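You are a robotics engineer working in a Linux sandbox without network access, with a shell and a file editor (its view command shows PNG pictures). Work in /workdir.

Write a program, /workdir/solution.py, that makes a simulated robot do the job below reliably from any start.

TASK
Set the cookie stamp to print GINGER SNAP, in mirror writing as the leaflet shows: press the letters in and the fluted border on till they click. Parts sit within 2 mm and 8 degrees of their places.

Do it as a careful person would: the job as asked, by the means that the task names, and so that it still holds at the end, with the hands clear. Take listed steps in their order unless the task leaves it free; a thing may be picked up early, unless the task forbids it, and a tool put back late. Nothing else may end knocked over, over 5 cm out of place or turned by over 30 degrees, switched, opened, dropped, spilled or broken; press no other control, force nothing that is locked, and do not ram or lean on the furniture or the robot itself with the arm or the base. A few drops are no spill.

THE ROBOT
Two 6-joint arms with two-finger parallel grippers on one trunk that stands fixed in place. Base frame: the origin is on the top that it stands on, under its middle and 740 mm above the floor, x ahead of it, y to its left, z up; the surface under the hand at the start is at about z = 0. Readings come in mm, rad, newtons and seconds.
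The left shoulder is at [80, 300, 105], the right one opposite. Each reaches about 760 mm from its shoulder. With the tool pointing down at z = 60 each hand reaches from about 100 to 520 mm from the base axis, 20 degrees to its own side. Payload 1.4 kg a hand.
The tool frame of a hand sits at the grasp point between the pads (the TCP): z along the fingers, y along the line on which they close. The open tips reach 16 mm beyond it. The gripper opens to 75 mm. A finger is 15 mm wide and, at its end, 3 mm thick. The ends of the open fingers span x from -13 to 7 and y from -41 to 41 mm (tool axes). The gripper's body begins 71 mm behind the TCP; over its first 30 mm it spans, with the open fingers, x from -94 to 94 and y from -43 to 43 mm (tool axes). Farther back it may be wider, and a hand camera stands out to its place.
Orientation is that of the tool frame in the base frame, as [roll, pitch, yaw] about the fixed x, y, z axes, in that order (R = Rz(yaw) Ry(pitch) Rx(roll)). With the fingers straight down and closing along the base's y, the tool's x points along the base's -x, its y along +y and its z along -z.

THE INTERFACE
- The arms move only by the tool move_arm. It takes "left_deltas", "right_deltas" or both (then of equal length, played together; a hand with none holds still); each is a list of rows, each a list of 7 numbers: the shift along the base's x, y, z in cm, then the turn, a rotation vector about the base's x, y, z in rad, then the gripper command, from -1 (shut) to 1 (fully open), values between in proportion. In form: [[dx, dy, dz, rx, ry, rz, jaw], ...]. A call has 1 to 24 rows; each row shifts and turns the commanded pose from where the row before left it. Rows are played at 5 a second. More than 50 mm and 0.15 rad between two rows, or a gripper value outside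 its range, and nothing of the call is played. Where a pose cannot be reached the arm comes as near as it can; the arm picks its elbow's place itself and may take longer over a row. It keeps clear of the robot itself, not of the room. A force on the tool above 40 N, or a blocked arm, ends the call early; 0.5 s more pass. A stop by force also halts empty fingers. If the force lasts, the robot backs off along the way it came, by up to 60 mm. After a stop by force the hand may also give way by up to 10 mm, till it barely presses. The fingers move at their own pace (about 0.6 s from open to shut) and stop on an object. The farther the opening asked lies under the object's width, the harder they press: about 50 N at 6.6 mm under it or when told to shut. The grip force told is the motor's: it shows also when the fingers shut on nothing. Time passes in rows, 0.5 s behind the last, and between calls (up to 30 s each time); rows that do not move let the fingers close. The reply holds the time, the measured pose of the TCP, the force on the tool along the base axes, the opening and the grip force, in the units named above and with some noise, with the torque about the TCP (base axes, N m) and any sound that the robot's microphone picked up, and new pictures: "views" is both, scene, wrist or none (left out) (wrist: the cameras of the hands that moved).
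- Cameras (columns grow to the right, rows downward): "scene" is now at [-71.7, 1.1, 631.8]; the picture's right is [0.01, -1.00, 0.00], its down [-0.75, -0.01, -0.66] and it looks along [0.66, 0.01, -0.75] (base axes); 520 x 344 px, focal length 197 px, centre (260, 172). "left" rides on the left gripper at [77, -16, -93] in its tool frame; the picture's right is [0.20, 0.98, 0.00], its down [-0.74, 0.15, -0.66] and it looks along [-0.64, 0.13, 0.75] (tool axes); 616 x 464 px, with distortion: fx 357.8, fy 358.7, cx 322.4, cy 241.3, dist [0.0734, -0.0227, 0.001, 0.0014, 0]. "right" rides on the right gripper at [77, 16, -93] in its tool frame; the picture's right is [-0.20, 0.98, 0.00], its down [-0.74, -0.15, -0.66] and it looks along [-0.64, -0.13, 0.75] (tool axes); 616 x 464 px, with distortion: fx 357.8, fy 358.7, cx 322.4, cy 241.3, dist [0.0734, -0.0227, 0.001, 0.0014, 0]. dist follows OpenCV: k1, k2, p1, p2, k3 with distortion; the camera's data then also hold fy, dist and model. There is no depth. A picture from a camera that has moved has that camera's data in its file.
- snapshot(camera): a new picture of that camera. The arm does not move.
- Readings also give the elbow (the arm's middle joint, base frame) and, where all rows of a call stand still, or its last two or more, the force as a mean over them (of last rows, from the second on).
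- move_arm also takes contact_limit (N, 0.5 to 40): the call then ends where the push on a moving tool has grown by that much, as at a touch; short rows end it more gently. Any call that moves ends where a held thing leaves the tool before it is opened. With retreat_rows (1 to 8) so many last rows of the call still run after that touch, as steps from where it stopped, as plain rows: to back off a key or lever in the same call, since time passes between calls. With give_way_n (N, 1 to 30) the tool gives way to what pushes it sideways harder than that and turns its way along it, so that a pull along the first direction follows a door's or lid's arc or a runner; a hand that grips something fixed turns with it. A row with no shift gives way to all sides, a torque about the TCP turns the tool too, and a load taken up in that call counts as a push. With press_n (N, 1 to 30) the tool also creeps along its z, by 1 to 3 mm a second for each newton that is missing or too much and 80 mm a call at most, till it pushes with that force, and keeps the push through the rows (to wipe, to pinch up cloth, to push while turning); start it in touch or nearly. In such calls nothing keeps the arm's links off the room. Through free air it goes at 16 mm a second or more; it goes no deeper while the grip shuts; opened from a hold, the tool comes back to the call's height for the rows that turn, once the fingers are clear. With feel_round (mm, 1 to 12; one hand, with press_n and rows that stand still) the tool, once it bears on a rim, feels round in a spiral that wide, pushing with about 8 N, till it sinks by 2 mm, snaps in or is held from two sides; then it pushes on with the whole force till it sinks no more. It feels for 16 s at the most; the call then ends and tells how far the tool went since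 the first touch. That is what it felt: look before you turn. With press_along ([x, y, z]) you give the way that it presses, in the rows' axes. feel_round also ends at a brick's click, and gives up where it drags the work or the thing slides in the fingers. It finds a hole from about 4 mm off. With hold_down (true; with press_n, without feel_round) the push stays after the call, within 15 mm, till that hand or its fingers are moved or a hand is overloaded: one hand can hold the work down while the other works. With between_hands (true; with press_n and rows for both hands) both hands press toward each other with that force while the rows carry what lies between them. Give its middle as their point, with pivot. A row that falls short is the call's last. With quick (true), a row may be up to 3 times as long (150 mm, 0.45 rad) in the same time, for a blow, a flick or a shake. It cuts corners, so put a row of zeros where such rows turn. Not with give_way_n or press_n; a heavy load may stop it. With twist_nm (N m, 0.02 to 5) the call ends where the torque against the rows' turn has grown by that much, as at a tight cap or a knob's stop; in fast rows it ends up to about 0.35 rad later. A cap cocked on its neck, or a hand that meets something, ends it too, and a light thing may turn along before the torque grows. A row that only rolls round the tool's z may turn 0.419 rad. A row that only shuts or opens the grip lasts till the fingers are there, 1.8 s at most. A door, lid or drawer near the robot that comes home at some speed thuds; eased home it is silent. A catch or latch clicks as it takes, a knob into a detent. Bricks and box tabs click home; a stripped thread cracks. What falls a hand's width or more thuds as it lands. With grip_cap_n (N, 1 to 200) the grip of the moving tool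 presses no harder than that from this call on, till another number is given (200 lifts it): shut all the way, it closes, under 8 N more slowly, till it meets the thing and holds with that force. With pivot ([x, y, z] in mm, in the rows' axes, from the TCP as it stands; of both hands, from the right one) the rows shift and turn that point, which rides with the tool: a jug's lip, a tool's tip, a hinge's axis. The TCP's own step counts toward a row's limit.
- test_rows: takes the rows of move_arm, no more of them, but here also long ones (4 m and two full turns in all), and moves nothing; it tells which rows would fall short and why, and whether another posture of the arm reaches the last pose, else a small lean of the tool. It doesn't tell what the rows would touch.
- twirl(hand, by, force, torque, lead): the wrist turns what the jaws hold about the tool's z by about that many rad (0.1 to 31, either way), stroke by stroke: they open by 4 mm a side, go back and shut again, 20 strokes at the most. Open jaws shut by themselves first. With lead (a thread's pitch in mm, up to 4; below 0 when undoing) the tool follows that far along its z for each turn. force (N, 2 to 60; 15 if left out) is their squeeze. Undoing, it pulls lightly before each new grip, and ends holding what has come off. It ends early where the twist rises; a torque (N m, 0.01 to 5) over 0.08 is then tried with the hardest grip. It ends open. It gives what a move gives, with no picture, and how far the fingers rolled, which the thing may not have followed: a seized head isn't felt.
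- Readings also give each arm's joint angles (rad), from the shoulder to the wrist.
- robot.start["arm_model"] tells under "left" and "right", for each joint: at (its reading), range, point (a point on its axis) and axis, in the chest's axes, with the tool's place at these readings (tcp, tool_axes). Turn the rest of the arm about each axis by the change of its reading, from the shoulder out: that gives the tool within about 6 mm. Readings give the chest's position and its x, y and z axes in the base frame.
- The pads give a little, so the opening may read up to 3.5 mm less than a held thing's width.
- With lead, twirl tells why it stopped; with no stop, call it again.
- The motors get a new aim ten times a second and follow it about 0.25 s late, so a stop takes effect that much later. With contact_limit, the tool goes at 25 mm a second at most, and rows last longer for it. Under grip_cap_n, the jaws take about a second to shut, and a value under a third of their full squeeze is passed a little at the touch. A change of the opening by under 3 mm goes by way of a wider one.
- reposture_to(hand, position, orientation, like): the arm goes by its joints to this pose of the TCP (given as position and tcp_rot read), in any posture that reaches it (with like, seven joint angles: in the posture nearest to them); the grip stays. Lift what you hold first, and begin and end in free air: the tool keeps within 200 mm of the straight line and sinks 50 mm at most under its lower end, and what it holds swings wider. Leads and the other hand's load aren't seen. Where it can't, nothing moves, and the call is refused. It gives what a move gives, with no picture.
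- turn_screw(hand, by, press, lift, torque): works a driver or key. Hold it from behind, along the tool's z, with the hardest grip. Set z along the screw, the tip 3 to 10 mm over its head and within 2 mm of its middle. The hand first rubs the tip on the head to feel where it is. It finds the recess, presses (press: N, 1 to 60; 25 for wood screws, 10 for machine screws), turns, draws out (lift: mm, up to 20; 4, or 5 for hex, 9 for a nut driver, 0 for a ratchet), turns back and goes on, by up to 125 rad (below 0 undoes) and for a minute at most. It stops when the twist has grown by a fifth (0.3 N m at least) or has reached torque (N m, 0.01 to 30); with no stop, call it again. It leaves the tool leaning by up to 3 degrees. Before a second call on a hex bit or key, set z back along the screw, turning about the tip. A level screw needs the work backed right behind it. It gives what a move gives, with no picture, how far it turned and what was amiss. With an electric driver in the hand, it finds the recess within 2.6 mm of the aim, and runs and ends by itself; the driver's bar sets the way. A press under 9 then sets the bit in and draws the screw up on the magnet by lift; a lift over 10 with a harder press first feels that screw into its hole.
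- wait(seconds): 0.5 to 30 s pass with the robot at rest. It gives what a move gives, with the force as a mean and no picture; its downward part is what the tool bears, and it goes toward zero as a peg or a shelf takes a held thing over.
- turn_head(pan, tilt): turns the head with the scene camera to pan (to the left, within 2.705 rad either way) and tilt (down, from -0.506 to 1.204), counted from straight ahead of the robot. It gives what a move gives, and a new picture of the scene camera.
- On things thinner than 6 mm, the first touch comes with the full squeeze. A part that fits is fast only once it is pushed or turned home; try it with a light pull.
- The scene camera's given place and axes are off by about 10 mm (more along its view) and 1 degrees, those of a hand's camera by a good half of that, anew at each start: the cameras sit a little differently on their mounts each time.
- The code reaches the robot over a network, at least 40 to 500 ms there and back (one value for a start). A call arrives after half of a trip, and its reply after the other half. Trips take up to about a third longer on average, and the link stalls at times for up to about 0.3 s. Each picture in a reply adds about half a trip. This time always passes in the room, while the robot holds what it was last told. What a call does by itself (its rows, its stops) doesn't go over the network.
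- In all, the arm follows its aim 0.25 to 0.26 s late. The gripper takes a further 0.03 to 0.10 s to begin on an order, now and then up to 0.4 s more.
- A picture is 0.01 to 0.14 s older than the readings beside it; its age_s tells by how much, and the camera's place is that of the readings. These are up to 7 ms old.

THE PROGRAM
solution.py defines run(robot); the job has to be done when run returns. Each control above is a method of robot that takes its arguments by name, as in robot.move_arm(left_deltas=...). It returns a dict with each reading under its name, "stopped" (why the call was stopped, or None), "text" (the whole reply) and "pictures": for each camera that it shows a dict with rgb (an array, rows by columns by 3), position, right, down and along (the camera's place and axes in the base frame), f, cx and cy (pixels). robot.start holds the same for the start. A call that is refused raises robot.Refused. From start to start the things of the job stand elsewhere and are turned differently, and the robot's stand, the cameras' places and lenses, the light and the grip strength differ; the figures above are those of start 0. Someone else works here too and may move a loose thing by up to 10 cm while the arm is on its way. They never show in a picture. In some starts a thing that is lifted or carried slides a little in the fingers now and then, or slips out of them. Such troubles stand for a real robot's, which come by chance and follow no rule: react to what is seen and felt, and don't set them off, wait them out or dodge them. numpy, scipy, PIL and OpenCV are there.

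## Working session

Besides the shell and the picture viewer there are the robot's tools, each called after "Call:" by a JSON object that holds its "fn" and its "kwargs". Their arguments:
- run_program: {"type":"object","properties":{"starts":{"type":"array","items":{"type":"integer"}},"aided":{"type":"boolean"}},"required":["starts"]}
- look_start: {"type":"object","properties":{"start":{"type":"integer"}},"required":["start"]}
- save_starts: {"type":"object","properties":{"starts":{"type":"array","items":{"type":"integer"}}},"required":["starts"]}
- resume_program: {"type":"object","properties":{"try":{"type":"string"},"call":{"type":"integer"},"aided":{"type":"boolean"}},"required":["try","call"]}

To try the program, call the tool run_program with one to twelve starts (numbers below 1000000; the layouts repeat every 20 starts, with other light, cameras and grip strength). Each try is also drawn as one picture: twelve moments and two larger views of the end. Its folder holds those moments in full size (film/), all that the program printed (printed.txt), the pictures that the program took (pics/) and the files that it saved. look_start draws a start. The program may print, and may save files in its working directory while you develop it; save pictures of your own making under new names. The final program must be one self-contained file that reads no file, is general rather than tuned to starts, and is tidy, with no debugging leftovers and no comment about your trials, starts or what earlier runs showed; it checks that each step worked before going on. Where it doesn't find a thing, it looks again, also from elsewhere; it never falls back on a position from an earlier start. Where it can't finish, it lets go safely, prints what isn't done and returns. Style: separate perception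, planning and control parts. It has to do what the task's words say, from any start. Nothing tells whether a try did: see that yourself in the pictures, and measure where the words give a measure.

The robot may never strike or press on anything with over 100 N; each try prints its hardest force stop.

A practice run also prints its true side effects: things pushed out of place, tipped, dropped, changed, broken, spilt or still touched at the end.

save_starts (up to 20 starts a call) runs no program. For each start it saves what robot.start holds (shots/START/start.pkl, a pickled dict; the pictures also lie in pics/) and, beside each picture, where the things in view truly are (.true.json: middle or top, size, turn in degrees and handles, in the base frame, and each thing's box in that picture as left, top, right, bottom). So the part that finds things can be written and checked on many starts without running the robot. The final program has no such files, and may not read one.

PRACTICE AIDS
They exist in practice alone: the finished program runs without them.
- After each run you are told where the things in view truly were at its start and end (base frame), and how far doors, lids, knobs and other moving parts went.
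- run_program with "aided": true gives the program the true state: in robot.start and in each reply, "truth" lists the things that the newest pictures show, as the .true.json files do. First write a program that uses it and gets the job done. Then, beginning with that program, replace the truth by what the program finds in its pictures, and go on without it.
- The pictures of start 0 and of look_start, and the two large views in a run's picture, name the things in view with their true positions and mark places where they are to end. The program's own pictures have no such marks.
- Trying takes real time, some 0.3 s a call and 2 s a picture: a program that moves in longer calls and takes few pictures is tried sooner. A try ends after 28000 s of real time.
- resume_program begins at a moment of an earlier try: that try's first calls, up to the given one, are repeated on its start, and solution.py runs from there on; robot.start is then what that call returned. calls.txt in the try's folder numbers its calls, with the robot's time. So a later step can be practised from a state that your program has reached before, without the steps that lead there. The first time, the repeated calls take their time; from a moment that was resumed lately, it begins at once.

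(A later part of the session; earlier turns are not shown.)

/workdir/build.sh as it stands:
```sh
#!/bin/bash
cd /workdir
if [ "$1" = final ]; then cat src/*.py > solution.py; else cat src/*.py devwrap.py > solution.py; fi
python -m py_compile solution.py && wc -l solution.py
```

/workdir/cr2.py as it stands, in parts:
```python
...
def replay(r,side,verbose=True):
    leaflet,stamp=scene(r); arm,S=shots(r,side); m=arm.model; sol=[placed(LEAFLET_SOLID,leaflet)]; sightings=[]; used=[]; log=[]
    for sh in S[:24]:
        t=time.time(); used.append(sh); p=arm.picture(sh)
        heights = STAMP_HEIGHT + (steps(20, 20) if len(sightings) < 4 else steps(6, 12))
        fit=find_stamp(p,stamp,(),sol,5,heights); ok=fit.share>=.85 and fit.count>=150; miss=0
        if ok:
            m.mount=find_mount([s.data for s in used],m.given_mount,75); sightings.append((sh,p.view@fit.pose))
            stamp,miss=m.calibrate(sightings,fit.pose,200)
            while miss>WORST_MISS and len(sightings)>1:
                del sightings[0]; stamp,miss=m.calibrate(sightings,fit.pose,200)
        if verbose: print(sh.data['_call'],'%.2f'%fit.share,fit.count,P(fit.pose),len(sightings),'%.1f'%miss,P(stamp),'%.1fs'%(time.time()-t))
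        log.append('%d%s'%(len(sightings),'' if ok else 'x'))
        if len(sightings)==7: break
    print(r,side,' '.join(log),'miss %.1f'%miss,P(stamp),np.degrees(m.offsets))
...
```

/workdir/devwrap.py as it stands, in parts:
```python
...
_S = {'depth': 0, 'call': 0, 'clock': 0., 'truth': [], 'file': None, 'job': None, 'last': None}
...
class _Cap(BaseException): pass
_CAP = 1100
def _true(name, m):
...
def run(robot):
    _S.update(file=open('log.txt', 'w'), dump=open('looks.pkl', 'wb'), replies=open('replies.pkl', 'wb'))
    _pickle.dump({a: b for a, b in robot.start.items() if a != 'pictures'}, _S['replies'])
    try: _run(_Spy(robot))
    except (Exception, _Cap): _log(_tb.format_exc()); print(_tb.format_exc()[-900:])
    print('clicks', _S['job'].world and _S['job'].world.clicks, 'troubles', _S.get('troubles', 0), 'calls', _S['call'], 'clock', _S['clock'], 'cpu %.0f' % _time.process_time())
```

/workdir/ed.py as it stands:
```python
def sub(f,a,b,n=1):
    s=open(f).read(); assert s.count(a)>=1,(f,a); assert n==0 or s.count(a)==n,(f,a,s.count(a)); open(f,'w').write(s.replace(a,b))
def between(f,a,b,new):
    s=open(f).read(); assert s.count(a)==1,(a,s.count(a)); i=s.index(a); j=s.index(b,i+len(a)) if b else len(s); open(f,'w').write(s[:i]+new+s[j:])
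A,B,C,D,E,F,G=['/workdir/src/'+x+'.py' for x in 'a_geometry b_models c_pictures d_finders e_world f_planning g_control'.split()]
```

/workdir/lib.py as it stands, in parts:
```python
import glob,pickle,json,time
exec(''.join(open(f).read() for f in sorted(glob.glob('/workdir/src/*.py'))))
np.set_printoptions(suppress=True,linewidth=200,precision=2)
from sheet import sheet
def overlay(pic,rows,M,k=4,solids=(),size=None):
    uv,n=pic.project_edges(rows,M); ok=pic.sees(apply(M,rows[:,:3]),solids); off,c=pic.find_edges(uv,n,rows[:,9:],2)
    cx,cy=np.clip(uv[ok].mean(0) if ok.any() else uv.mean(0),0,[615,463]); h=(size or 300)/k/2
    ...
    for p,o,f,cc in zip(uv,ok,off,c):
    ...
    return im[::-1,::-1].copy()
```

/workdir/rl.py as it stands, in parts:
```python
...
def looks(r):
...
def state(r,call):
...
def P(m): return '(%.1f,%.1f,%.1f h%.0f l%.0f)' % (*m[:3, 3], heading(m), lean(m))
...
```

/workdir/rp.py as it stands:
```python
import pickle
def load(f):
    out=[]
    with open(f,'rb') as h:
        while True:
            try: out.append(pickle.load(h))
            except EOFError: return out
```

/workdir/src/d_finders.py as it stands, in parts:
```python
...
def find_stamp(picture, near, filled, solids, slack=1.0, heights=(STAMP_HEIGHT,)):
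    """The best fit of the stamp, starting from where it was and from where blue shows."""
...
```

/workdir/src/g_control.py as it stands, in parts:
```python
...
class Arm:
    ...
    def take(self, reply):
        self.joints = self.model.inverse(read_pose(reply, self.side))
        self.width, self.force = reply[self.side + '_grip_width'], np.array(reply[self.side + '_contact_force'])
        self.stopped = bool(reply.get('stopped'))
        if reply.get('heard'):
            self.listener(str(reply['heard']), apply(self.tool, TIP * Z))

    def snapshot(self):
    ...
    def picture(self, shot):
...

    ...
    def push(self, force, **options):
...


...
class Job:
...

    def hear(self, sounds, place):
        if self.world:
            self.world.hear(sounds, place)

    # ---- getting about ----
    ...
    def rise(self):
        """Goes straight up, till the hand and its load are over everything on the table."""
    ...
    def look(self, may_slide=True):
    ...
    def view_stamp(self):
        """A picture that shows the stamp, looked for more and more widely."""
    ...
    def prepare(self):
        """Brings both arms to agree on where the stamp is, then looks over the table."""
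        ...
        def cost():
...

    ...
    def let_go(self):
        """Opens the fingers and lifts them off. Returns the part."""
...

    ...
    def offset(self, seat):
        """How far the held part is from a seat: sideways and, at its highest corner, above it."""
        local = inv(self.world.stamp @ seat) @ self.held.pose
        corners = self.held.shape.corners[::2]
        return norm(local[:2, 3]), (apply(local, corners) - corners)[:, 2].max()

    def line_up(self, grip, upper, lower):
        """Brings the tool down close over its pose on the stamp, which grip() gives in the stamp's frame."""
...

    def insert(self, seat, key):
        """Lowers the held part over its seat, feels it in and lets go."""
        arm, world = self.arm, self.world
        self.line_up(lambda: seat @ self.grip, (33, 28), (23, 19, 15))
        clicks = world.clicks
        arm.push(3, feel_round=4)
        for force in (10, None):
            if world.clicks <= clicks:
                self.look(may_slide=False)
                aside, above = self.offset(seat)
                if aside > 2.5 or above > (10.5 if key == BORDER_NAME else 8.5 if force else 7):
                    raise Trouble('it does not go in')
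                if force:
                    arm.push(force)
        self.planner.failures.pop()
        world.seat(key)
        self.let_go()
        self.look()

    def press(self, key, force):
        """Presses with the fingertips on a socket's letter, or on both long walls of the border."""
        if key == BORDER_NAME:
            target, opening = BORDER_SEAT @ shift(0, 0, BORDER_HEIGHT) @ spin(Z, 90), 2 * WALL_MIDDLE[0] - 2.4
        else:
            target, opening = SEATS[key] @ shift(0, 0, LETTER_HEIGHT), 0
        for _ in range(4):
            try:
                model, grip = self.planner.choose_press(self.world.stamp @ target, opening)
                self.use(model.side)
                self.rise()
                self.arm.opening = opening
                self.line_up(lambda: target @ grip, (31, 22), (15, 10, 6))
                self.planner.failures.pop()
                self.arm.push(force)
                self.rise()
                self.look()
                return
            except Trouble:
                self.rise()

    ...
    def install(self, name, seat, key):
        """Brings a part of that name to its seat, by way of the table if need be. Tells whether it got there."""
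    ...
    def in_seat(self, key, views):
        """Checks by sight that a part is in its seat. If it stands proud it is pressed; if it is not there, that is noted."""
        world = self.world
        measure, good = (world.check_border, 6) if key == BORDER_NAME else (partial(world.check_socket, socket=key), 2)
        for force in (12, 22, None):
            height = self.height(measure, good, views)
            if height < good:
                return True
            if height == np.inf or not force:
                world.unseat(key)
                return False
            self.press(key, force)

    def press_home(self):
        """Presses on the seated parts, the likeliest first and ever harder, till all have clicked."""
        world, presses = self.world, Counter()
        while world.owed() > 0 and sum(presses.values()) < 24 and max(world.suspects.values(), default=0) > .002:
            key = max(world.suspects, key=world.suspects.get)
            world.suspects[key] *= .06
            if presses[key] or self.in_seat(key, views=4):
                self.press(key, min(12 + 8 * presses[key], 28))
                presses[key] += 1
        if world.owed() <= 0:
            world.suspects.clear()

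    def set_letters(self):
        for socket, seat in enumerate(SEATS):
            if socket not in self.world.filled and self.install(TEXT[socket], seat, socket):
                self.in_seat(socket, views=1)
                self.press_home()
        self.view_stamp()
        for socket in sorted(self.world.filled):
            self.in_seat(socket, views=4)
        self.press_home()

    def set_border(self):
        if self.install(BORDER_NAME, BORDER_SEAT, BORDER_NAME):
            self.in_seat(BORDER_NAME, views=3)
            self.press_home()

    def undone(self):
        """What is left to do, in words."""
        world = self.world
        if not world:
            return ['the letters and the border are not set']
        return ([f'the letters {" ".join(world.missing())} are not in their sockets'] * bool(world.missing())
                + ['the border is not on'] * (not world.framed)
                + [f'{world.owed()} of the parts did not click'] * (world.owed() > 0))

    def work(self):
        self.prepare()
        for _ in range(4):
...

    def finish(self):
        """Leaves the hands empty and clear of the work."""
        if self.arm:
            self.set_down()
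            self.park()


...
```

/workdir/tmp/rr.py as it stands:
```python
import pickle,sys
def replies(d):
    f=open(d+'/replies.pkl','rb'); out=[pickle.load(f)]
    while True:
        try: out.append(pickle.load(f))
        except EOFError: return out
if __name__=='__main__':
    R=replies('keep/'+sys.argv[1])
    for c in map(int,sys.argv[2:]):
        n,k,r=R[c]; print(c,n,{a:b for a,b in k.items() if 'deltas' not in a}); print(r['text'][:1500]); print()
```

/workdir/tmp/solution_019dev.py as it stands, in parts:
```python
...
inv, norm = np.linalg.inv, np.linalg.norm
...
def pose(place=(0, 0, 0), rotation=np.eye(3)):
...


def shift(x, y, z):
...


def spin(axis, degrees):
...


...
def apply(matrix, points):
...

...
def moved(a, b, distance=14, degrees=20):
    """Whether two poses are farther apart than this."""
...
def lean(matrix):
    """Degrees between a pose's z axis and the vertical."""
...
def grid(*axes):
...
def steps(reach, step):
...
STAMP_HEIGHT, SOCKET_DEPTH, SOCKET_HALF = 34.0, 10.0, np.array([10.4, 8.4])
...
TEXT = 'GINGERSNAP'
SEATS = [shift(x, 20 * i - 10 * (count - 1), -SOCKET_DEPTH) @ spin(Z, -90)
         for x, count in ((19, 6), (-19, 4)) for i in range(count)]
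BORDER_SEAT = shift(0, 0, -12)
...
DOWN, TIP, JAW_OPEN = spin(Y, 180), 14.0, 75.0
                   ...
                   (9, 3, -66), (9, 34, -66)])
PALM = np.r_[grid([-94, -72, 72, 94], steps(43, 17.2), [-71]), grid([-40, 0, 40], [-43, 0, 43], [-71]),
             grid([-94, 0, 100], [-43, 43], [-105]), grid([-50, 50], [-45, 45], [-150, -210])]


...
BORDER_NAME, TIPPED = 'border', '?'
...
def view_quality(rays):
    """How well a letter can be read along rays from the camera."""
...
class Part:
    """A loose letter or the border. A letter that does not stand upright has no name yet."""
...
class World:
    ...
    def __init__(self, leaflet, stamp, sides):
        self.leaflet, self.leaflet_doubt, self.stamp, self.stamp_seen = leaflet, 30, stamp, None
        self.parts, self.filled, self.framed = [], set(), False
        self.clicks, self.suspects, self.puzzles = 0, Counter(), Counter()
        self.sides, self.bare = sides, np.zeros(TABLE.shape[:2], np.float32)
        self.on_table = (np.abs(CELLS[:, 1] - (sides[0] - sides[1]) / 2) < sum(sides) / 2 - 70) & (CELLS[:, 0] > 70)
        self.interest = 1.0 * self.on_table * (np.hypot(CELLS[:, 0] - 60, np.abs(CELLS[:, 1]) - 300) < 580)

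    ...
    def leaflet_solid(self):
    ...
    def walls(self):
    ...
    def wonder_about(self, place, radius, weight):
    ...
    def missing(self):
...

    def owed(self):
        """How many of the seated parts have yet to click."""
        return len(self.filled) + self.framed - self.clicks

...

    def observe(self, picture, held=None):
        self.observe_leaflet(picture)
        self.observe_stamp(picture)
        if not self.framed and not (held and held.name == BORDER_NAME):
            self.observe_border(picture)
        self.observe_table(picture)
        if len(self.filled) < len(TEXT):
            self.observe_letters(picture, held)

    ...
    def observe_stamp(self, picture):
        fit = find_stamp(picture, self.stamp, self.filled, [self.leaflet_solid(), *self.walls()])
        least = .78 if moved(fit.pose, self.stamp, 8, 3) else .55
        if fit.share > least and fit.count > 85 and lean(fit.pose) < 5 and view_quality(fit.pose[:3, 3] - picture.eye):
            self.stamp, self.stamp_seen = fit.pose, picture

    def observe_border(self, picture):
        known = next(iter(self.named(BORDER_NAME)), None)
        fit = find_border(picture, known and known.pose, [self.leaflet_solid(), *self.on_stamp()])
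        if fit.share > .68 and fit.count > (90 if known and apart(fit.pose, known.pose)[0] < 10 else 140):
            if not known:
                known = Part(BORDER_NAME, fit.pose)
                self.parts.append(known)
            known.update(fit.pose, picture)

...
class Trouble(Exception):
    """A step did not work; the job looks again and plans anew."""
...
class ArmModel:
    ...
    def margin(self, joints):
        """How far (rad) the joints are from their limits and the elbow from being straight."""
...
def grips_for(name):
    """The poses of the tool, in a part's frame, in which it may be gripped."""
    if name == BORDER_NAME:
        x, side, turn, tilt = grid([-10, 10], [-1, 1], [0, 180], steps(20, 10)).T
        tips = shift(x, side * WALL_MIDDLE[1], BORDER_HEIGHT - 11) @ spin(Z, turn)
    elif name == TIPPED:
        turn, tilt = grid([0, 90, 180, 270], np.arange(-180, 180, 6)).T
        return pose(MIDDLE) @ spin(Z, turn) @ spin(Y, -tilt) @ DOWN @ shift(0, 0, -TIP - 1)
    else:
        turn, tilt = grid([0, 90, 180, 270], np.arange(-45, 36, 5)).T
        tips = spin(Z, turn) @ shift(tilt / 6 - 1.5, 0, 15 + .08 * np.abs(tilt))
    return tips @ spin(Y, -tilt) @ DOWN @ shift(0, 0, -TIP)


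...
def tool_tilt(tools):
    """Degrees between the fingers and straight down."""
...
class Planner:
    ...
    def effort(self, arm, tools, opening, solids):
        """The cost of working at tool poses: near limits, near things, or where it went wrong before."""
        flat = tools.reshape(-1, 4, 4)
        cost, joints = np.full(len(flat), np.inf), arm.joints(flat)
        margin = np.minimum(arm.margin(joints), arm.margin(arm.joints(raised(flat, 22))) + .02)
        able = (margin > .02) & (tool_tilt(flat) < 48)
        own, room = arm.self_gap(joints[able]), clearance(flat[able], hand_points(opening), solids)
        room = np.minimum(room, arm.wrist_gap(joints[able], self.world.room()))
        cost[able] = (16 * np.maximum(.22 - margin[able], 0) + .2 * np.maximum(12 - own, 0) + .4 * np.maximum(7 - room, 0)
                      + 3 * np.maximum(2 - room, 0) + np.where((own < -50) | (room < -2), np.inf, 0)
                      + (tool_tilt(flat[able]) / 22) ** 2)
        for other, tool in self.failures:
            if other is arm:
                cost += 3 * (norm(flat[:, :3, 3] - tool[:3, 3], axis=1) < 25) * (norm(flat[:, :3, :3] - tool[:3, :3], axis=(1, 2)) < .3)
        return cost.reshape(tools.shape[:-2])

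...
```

```bash
cd /workdir; sed -i 's/heights = STAMP_HEIGHT + (steps(20, 20) if len(sightings) < 4 else steps(6, 12))/heights = STAMP_HEIGHT + steps(20, 20)/' cr2.py; cat > tmp/e1.py <<'E'
from ed import *
sub(G,"""            heights = STAMP_HEIGHT + (steps(20, 20) if len(sightings) < 4 else steps(6, 12))
            fit = find_stamp(picture, world.stamp, (), [world.leaflet_solid()], 5, heights)
""","""            fit = find_stamp(picture, world.stamp, (), [world.leaflet_solid()], 5, STAMP_HEIGHT + steps(20, 20))
""")
E
PYTHONPATH=. python tmp/e1.py; python rl.py 019_start107 128 140 146 150; python - <<'E'
from rl import *
L=looks('019_start107')
for c in (128,140,146,150,157):
    print(c,[(t['name'][:10],t['centre'],t['size'],t['yaw']) for t in L[c]['truth'] if 'pan' in t['name'] or 'letter i' in t['name']])
E
python tmp/rr.py 019_start107 141 145 | grep -E "right|reach"
```

```text
128 [('letter i b', [140.0, -334.0, 13.0], [16.0, 20.0, 26.0], 60.0), ('letter pan', [293.0, 324.0, 6.0], [240.0, 300.0, 12.0], -92.0), ('border pan', [329.0, -295.0, 6.0], [240.0, 300.0, 12.0], -95.0)]
140 [('letter i b', [140.0, -334.0, 13.0], [16.0, 20.0, 26.0], 60.0), ('letter pan', [293.0, 324.0, 6.0], [240.0, 300.0, 12.0], -92.0), ('border pan', [329.0, -295.0, 6.0], [240.0, 300.0, 12.0], -95.0)]
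146 [('letter i b', [140.0, -334.0, 13.0], [16.0, 20.0, 26.0], 60.0), ('border pan', [329.0, -295.0, 6.0], [240.0, 300.0, 12.0], -95.0), ('letter pan', [293.0, 324.0, 6.0], [240.0, 300.0, 12.0], -92.0)]
150 [('letter i b', [148.0, -337.0, 67.0], [16.0, 20.0, 26.0], 60.0), ('letter pan', [293.0, 324.0, 6.0], [240.0, 300.0, 12.0], -92.0), ('border pan', [331.0, -288.0, 6.0], [240.0, 300.0, 12.0], -95.0)]
157 [('letter i b', [154.0, 1.0, 13.0], [16.0, 20.0, 26.0], 89.0), ('letter pan', [293.0, 324.0, 6.0], [240.0, 300.0, 12.0], -92.0), ('border pan', [331.0, -288.0, 6.0], [240.0, 300.0, 12.0], -95.0)]
right_position: [137.3, -333.8, 50.4]
right_tcp_rot: [3.07, -0.686, 2.693]
right_contact_force: [1.2, 0.2, -0.1]
right_ft_torque: [0.01, -0.01, -0.05]
right_grip_width: 33.6
right_gripper_force: 0.0
right_joint angles: [-0.489, 0.199, 0.0, 2.278, 1.353, 1.525, -0.031]
right_elbow: [126.2, -332.1, 363.3]
right joints allow a turn about the tool's z of: [2.094, -2.094]
right_position: [136.6, -334.0, 31.1]
right_tcp_rot: [3.068, -0.691, 2.69]
right_contact_force: [2.7, -1.8, 15.2]
right_ft_torque: [-1.16, -1.39, 0.11]
right_grip_width: 33.8
right_gripper_force: 0.1
right_joint angles: [-0.494, 0.257, 0.0, 2.309, 1.269, 1.524, -0.031]
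right_elbow: [135.7, -340.9, 360.8]
right hand out of reach, approached as far as the arm can: row 1 (row 1: the arm would meet the robot's body; short by 4.0 mm and 0.017 rad)
right joints allow a turn about the tool's z of: [2.094, 0.0]
```

View /workdir/tmp/a.png

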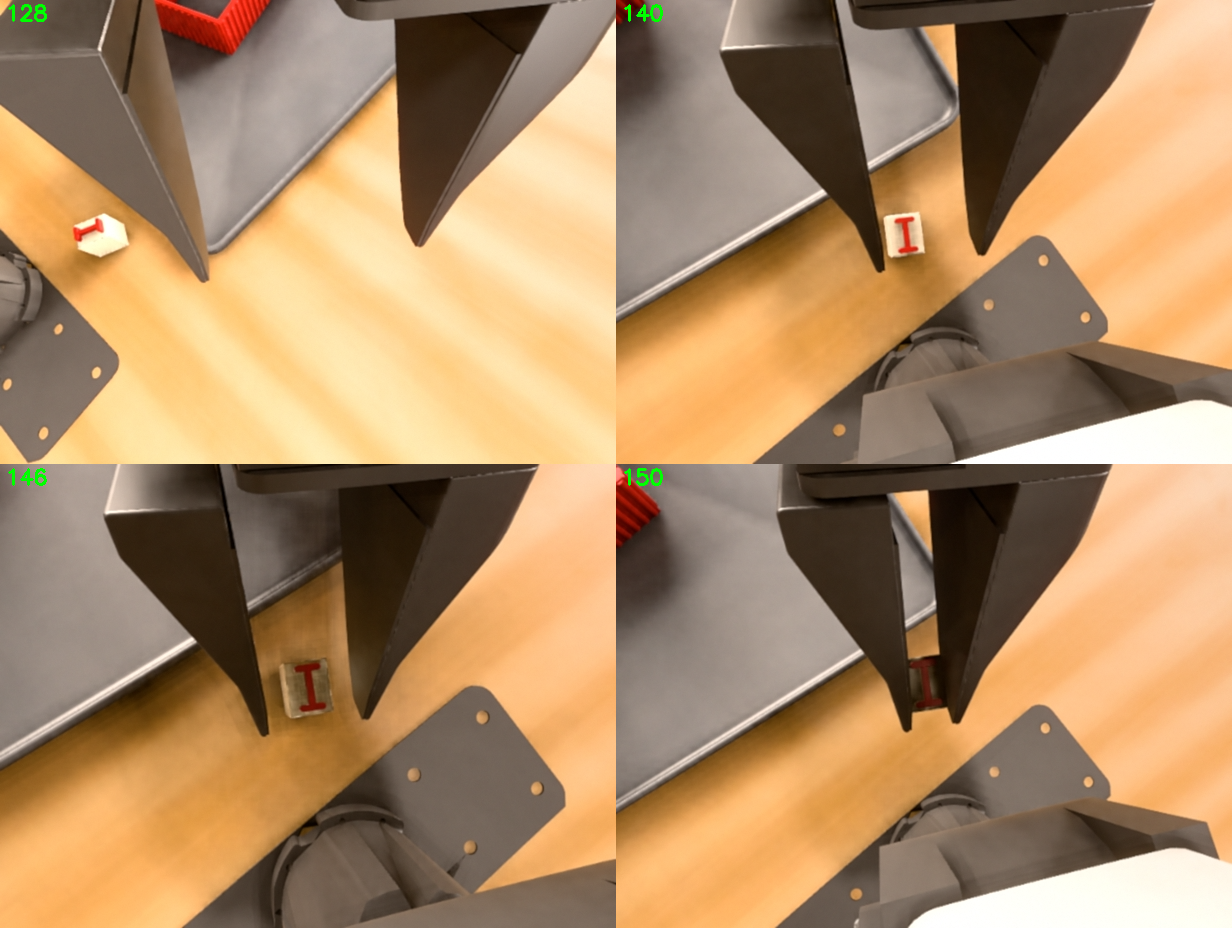

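```bash
cd /workdir; cat > solution.py <<'E'
import numpy as np
from scipy.spatial.transform import Rotation as Ro
from PIL import Image
def run(robot):
    r = robot.turn_head(pan=-1.0, tilt=1.0)
    im = Image.fromarray(np.uint8(r['pictures']['scene']['rgb'])); im.save('head.png')
    p = np.array(r['right_position']); R = Ro.from_euler('xyz', r['right_tcp_rot']).as_matrix()
    print(p, r['right_contact_force'], r['right_ft_torque'])
    out = -R[:, 2] * [1, 1, 0]; out /= np.linalg.norm(out); axis = np.cross([0, 0, 1], out); tip = p + 14 * R[:, 2]
    jaw = 2 * 34 / 75 - 1
    def row(back, up, tilt):
        w = axis * np.radians(tilt); q = tip + back * out + [0, 0, up] - 14 * Ro.from_rotvec(w).apply(R[:, 2])
        return [*map(float, (q - p) / 10), *map(float, w), jaw]
    for tilt in (-15, -10, -5, 0, 5):
        line = ''
        for back in (-4, -2, 0, 2, 4, 6, 8, 10, 12, 15, 18):
            t = robot.test_rows(right_deltas=[[.5 * out[0], .5 * out[1], 3, 0, 0, 0, jaw], list(np.subtract(row(back, -3, tilt), [.5 * out[0], .5 * out[1], 3, 0, 0, 0, 0]))])
            line += '%d%s ' % (back, '+' if 'every row is in reach' in t else '-')
        print('tilt', 40 + tilt, line)
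    for i in range(8):
        r = robot.move_arm(right_deltas=[[0, 0, .2, 0, 0, 0, jaw], [0] * 6 + [jaw]])
        print(r['right_position'], r['right_contact_force'], r['right_ft_torque'])
E
```

```text
(no output)
```

Call:
{"fn": "resume_program", "kwargs": {"try": "019_start107", "call": 146, "aided": true}}

```text
start 107: the program ran to its end; ended at 360 s after 64 calls; force stops 0; side effects: none; picture: runs/023_start107/film.png
truly, at the start (base frame, mm): cookie stamp block middle [345.0, 40.0, 17.0], turned -90.0 degrees; letter g block middle [337.0, 395.0, 17.0], turned 174.0 degrees; letter n block middle [395.0, 375.0, 17.0], turned 139.0 degrees; letter g block middle [446.0, -124.0, 13.0], turned 29.0 degrees; letter e block middle [207.0, 98.0, 13.0], turned 29.0 degrees; letter r block middle [225.0, -190.0, 17.0], turned 44.0 degrees; letter s block middle [331.0, 350.0, 17.0], turned -8.0 degrees; letter n block middle [474.0, 53.0, 13.0], turned 52.0 degrees; letter a block middle [405.0, 425.0, 17.0], turned -59.0 degrees; letter p block middle [432.0, 79.0, 13.0], turned 26.0 degrees; fluted border middle [363.0, -254.0, 18.0], turned 9.0 degrees; border pan middle [329.0, -295.0, 6.0], turned -95.0 degrees; letter pan middle [293.0, 324.0, 6.0], turned -92.0 degrees; cookie stamp leaflet middle [607.0, 20.0, 133.0], turned -89.0 degrees
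truly, at the end (base frame, mm): cookie stamp block middle [345.0, 40.0, 17.0], turned -90.0 degrees; letter g block middle [364.0, -10.0, 37.0], turned -90.0 degrees; letter i block middle [140.0, -334.0, 13.0], turned 60.0 degrees; letter n block middle [395.0, 375.0, 17.0], turned 139.0 degrees; letter g block middle [446.0, -124.0, 13.0], turned 29.0 degrees; letter e block middle [207.0, 98.0, 13.0], turned 29.0 degrees; letter r block middle [224.0, -189.0, 17.0], turned 43.0 degrees; letter s block middle [331.0, 350.0, 17.0], turned -8.0 degrees; letter n block middle [474.0, 53.0, 13.0], turned 52.0 degrees; letter a block middle [405.0, 425.0, 17.0], turned -59.0 degrees; letter p block middle [432.0, 79.0, 13.0], turned 26.0 degrees; fluted border middle [362.0, -253.0, 18.0], turned 9.0 degrees; border pan middle [328.0, -294.0, 6.0], turned -95.0 degrees; letter pan middle [293.0, 324.0, 6.0], turned -92.0 degrees
[ 136.6 -333.8   30.9] [2.7, -0.6, 15.9] [-1.22, -1.43, 0.12]
tilt 25 -4- -2- 0- 2- 4- 6- 8- 10- 12- 15- 18- 
tilt 30 -4- -2- 0- 2- 4- 6- 8- 10- 12- 15- 18- 
tilt 35 -4- -2- 0- 2- 4- 6- 8- 10+ 12+ 15+ 18+ 
tilt 40 -4- -2- 0+ 2+ 4+ 6+ 8+ 10+ 12+ 15+ 18+ 
tilt 45 -4+ -2+ 0+ 2+ 4+ 6+ 8+ 10+ 12+ 15+ 18+ 
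[135.9, -333.6, 31.5] [-0.2, -0.2, 9.8] [-0.74, -0.81, 0.0]
[136.1, -333.7, 31.8] [-1.5, 0.7, 3.1] [-0.36, -0.38, -0.05]
[138.8, -334.5, 30.4] [-0.3, -0.3, 0.0] [-0.03, -0.04, 0.0]
[141.5, -335.7, 28.9] [-0.3, 0.1, -1.3] [0.01, 0.03, 0.02]
[142.5, -336.5, 29.5] [0.2, 0.7, -1.1] [0.02, -0.02, -0.02]
[143.0, -336.7, 29.9] [-0.4, 0.5, -0.8] [-0.03, 0.03, 0.01]
[144.2, -337.3, 30.6] [0.1, 0.2, -1.8] [-0.07, -0.02, -0.03]
[144.4, -337.2, 32.4] [1.0, 0.6, -1.0] [-0.05, -0.04, 0.0]
```

```bash
cd /workdir; ls runs/023_start107; cp tmp/solution_019dev.py solution.py; diff -rq src src_019; python - <<'E'
from PIL import Image
im=Image.open('/workdir/runs/023_start107/head.png'); im.resize((im.width*2,im.height*2),Image.LANCZOS).save('/workdir/tmp/a.png')
E
```

```text
calls.txt
film
film.png
head.png
pics
printed.txt
solution.py
Files src/d_finders.py and src_019/d_finders.py differ
Files src/g_control.py and src_019/g_control.py differ
```

View /workdir/tmp/a.png

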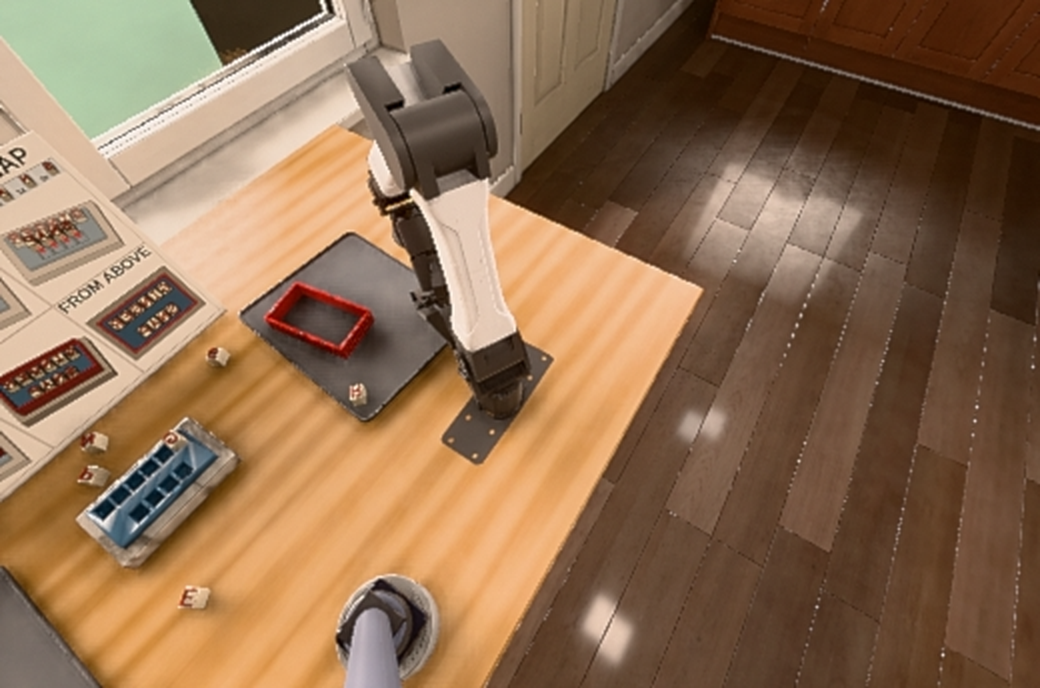

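```bash
cd /workdir; python rl.py 019_start100 207 215; python - <<'E'
from rl import *
for c in (207,211,215):
    p,W,h,s=state('019_start100',c)
    f=find_stamp(p,W.stamp,W.filled,[W.leaflet_solid(),*W.walls()]); print(c,f.share,f.count,P(f.pose),P(W.stamp),view_quality(f.pose[:3,3]-p.eye),p.eye)
E
```

```text
207 0.9753086419753086 79 (382.9,91.7,35.2 h0 l0) (382.0,92.3,34.6 h-0 l1) 1.0 [379.91  30.34 133.08]
211 0.9863013698630136 72 (382.2,93.2,35.2 h0 l0) (382.6,90.5,37.1 h-0 l1) 1.0 [381.18  29.81 139.1 ]
215 1.0 78 (383.4,91.6,34.9 h0 l0) (382.8,91.1,35.3 h-0 l1) 1.0 [382.46  27.85 129.88]
```

View /workdir/tmp/a.png

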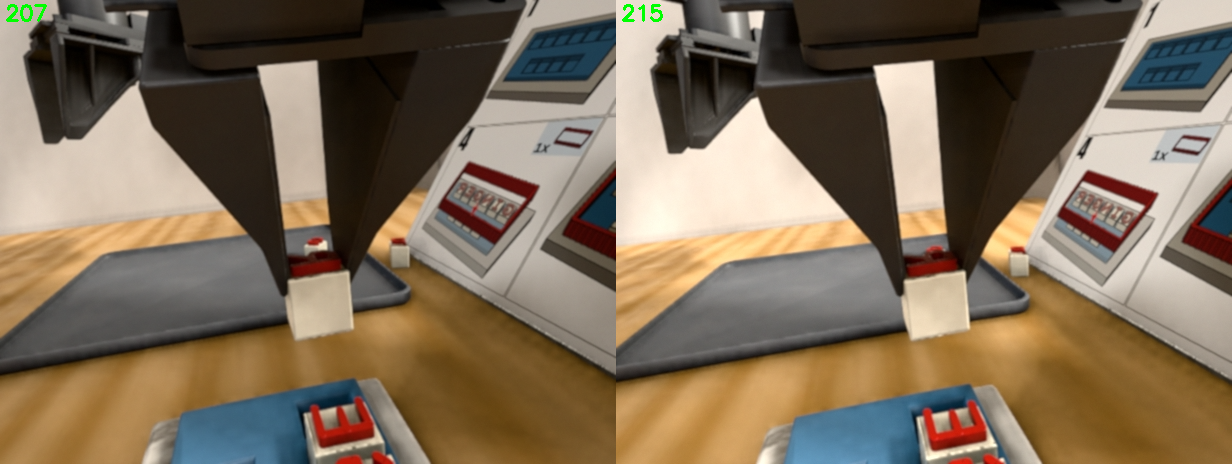

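```bash
cd /workdir; cat > tmp/e1.py <<'E'
from ed import *
# hand model: the rear of a finger
sub(B,"PALM = np.r_[grid([-94, -72, 72, 94], steps(43, 17.2), [-71]), grid([-40, 0, 40], [-43, 0, 43], [-71]),\n             grid([-94, 0, 100], [-43, 43], [-105]), grid([-50, 50], [-45, 45], [-150, -210])]",
 "PALM = np.r_[grid([-94, -72, 72, 94], steps(43, 17.2), [-71]), grid([-40, 0, 40], [-43, 0, 43], [-71]),\n             grid([-92], [-20, 0, 20], [-58]), grid([-94, 0, 100], [-43, 43], [-105]),\n             grid([-50, 50], [-45, 45], [-150, -210])]")
# world
sub(E,"        self.clicks, self.suspects, self.puzzles = 0, Counter(), Counter()\n","        self.at_hand, self.clicked, self.loose, self.puzzles = None, set(), set(), Counter()\n")
between(E,"    def owed(self):","    def observe(self, picture","""    def seated(self):
        \"\"\"The keys of the parts in their seats: a letter's socket, or the border's name.\"\"\"
        return self.filled | ({BORDER_NAME} if self.framed else set())

    def hear(self, sounds):
        \"\"\"A snap is put down to the part at hand. After a pop, any seated part may have come loose.\"\"\"
        if 'snap' in sounds:
            self.clicked.add(self.at_hand)
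        if 'pop' in sounds:
            self.loose = self.seated()

    def seat(self, key):
        \"\"\"Notes that a part is in its seat. Setting a letter may loosen those beside it.\"\"\"
        if key == BORDER_NAME:
            self.framed = True
            self.loose.add(key)
        else:
            self.filled.add(key)
            self.loose |= self.filled

    def unseat(self, key):
        if key == BORDER_NAME:
            self.framed = False
            self.parts.append(Part(BORDER_NAME, self.stamp @ BORDER_SEAT))
        for keys in (self.filled, self.clicked, self.loose):
            keys.discard(key)
        self.wonder_about(self.stamp[:3, 3], 70, 3)

""")
between(E,"        least = .78 if moved(","    def observe_border(","""        if moved(fit.pose, self.stamp, 8, 3):
            sound = fit.share > .78 and fit.count > 85
        else:
            sound = fit.share > .55 and fit.count > 85 or fit.merit > 55
        if sound and lean(fit.pose) < 5 and view_quality(fit.pose[:3, 3] - picture.eye):
            self.stamp, self.stamp_seen = fit.pose, picture

""")
# planning
sub(F,"""        turn, tilt = grid([0, 90, 180, 270], np.arange(-45, 36, 5)).T
        tips = spin(Z, turn) @ shift(tilt / 6 - 1.5, 0, 15 + .08 * np.abs(tilt))
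""","""        turn, tilt = grid([0, 90, 180, 270], np.r_[-43.5, -39, steps(35, 5)]).T
        tips = spin(Z, turn) @ shift(np.where(tilt < -35, 0, tilt / 6 - 1.5), 0, 15 + .08 * np.abs(tilt))
""")
sub(F,'''    """The poses of the tool, in a part's frame, in which it may be gripped."""''','''    """The poses of the tool, in a part's frame, in which it may be gripped.

    The two flattest grips on an upright letter are shallow ones, for a letter close to an arm's base.
    """''')
between(F,"        cost[able] = (16 * np.maximum(","        for other, tool in self.failures:","""        cost[able] = (16 * np.maximum(.22 - margin[able], 0) + (tool_tilt(flat[able]) / 22) ** 2
                      + .2 * np.clip(12 - own, 0, 12) + 5 * (own < -8)
                      + .4 * np.maximum(7 - room, 0) + 3 * np.maximum(2 - room, 0)
                      + np.where((own < -50) | (room < -2), np.inf, 0))
""")
# control
sub(G,"""        self.stopped = bool(reply.get('stopped'))
        if reply.get('heard'):
            self.listener(str(reply['heard']), apply(self.tool, TIP * Z))
""","""        self.stopped, self.heard = bool(reply.get('stopped')), str(reply.get('heard') or '')
        if self.heard:
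            self.listener(self.heard)
""")
sub(G,"""    def hear(self, sounds, place):
        if self.world:
            self.world.hear(sounds, place)
""","""    def hear(self, sounds):
        if self.world:
            self.world.hear(sounds)
""")
between(G,"    def insert(self, seat, key):","    def press(self, key, force):",'''    def is_in(self, seat, leeway=0.):
        """Whether the held part shows as having entered its seat."""
        self.look(may_slide=False)
        aside, above = self.offset(seat)
        return aside < 2.5 and above < (10.5 if self.held.name == BORDER_NAME else 7 + leeway)

    def insert(self, seat, key):
        """Lowers the held part over its seat, feels it in and lets go."""
        arm, world = self.arm, self.world
        world.at_hand = key
        world.clicked.discard(key)
        self.line_up(lambda: seat @ self.grip, (33, 28), (23, 19, 15))
        arm.push(3, feel_round=4)
        if arm.heard != 'snap':
            aside, above = self.sighted_offset(seat)
            if aside < 2.5 and ENTERED[key == BORDER_NAME] < above < ENTERED[key == BORDER_NAME] + 1.5:
                arm.push(10)
                aside, above = self.sighted_offset(seat)
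            if aside > 2.5 or above > ENTERED[key == BORDER_NAME]:
                raise Trouble('it does not go in')
        self.planner.failures.pop()
        world.seat(key)
        self.let_go()
        self.look()

''')
between(G,"    def is_in(self, seat","    def insert(self, seat, key):","")
sub(G,"""            aside, above = self.sighted_offset(seat)
            if aside < 2.5 and ENTERED[key == BORDER_NAME] < above < ENTERED[key == BORDER_NAME] + 1.5:
                arm.push(10)
                aside, above = self.sighted_offset(seat)
            if aside > 2.5 or above > ENTERED[key == BORDER_NAME]:
""","""            entered, (aside, above) = 9 if key == BORDER_NAME else 7, self.offset(seat)
            if aside < 2.5 and entered < above < entered + 1.5:
                arm.push(10)
                aside, above = self.offset(seat)
            if aside > 2.5 or above > entered + (key == BORDER_NAME):
""")
sub(G,"            if aside > 2.5 or above > entered + (key == BORDER_NAME):\n","            if aside > 2.5 or above > entered:\n")
sub(G,"9 if key == BORDER_NAME else 7, self.offset","9.5 if key == BORDER_NAME else 7, self.offset")
sub(G,'''        """How far the held part is from a seat: sideways and, at its highest corner, above it."""
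''','''        """Looks how far the held part is from a seat: sideways and, at its highest corner, above it."""
        self.look(may_slide=False)
''')
sub(G,"""                self.line_up(lambda: target @ grip, (31, 22), (15, 10, 6))
                self.planner.failures.pop()
                self.arm.push(force)
                self.rise()
                self.look()
                return
""","""                self.line_up(lambda: target @ grip, (29, 19), (12, 6))
                self.planner.failures.pop()
                self.world.at_hand = key
                self.world.loose.discard(key)
                self.arm.push(force)
                self.rise()
                return
""")
between(G,"            self.press(key, force)\n\n    def press_home(self):","    def finish(self):",'''            self.press(key, force)
            self.look()

    def fasten(self, key):
        """Presses on a seated part, ever harder as long as it has not been heard to click."""
        for force in (14, 21, 28):
            self.press(key, force)
            if key in self.world.clicked:
                return

    def set_letters(self):
        for socket, seat in enumerate(SEATS):
            if socket not in self.world.filled and self.install(TEXT[socket], seat, socket):
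                if self.in_seat(socket, views=1) and socket not in self.world.clicked:
                    self.fasten(socket)

    def press_home(self):
        """Looks at all that may be loose and presses it once more: a light touch can undo a click unheard."""
        for _ in range(2):
            if self.world.loose:
                self.view_stamp()
                for key in [key for key in sorted(self.world.loose, key=str) if self.in_seat(key, views=4)]:
                    self.fasten(key)

    def undone(self):
        """What is left to do, in words."""
        world = self.world
        if not world:
            return ['the letters and the border are not set']
        unsure = [key if key == BORDER_NAME else TEXT[key]
                  for key in sorted(world.seated() - world.clicked | world.loose, key=str)]
        return ([f'the letters {" ".join(world.missing())} are not in their sockets'] * bool(world.missing())
                + ['the border is not on'] * (not world.framed)
                + [f'these are in place but may not have clicked home: {" ".join(unsure)}'] * bool(unsure))

    def work(self):
        self.prepare()
        for _ in range(4):
            try:
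                self.set_letters()
                self.press_home()
                if not self.world.missing() and not self.world.framed:
                    self.install(BORDER_NAME, BORDER_SEAT, BORDER_NAME)
                    self.press_home()
            except Trouble:
                self.rise()

''')
sub(G,"for force in (12, 22, None):","for force in (14, 22, None):")
sub('/workdir/devwrap.py',"print('clicks', _S['job'].world and _S['job'].world.clicks,","print('clicked', _S['job'].world and len(_S['job'].world.clicked),")
sub('/workdir/devwrap.py',"_CAP = 1100","_CAP = 1300")
E
PYTHONPATH=. python tmp/e1.py; ./build.sh; python t8.py 7 8 12 17 2 14 3 15 16
```

```text
2218 solution.py
7 G:l0/10>r5/2 I:r39/23>l8/2 N:l5/2 G:r0/10>l5/2 E:l5/2 R:r0/10>l5/2 S:l5/2 N:l10/3 A:l5/2 P:l5/2 bo:r10/2 7s
8 G:l15/3 I:r5/2 N:l10/2 G:r39/23>l11/2 E:l5/10>l5/2 R:- S:l10/2 N:r15/2 A:l5/2 P:r5/3 bo:r10/2 5s
12 G:l35/7 I:r15/7 N:r5/2 G:- E:r35/7 R:r5/2 S:r5/2 N:r20/4 A:l15/3 P:l25/7 bo:r10/2 1s
17 G:l15/2 I:l20/3 N:l5/3 G:l30/5 E:l5/3 R:l15/7 S:l5/2 N:r10/2 A:l15/2 P:l5/5 bo:r10/2 1s
2 G:r10/2 I:r15/10 N:l5/2 G:l10/5 E:l5/2 R:l10/5 S:l5/2 N:l0/3 A:l5/2 P:r20/3 bo:r10/2 2s
14 G:r5/2 I:r5/9 N:r5/2 G:r5/10>l5/2 E:l5/2 R:r0/10>l5/2 S:l5/2 N:l5/2 A:r15/2 P:l0/2 bo:r10/2 4s
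3 G:r20/3 I:r25/4 N:l15/2 G:l36/16>l15/2 E:l10/2 R:r20/11>l10/2 S:l10/2 N:r20/3 A:l5/2 P:l5/2 bo:r10/2 3s
15 G:r10/2 I:r23/20>l36/16>l10/2 N:l10/2 G:l10/2 E:l5/5 R:r30/6 S:l5/2 N:r10/2 A:l5/2 P:l0/10>l5/2 bo:r10/2 4s
16 G:r5/2 I:l12/20>l36/16>r5/2 N:r5/2 G:- E:r15/3 R:r5/2 S:r35/7 N:l35/8 A:l35/7 P:r10/3 bo:r10/2 3s
```

```bash
cd /workdir; rm -rf src_024; cp -r src src_024
```

```text
(no output)
```

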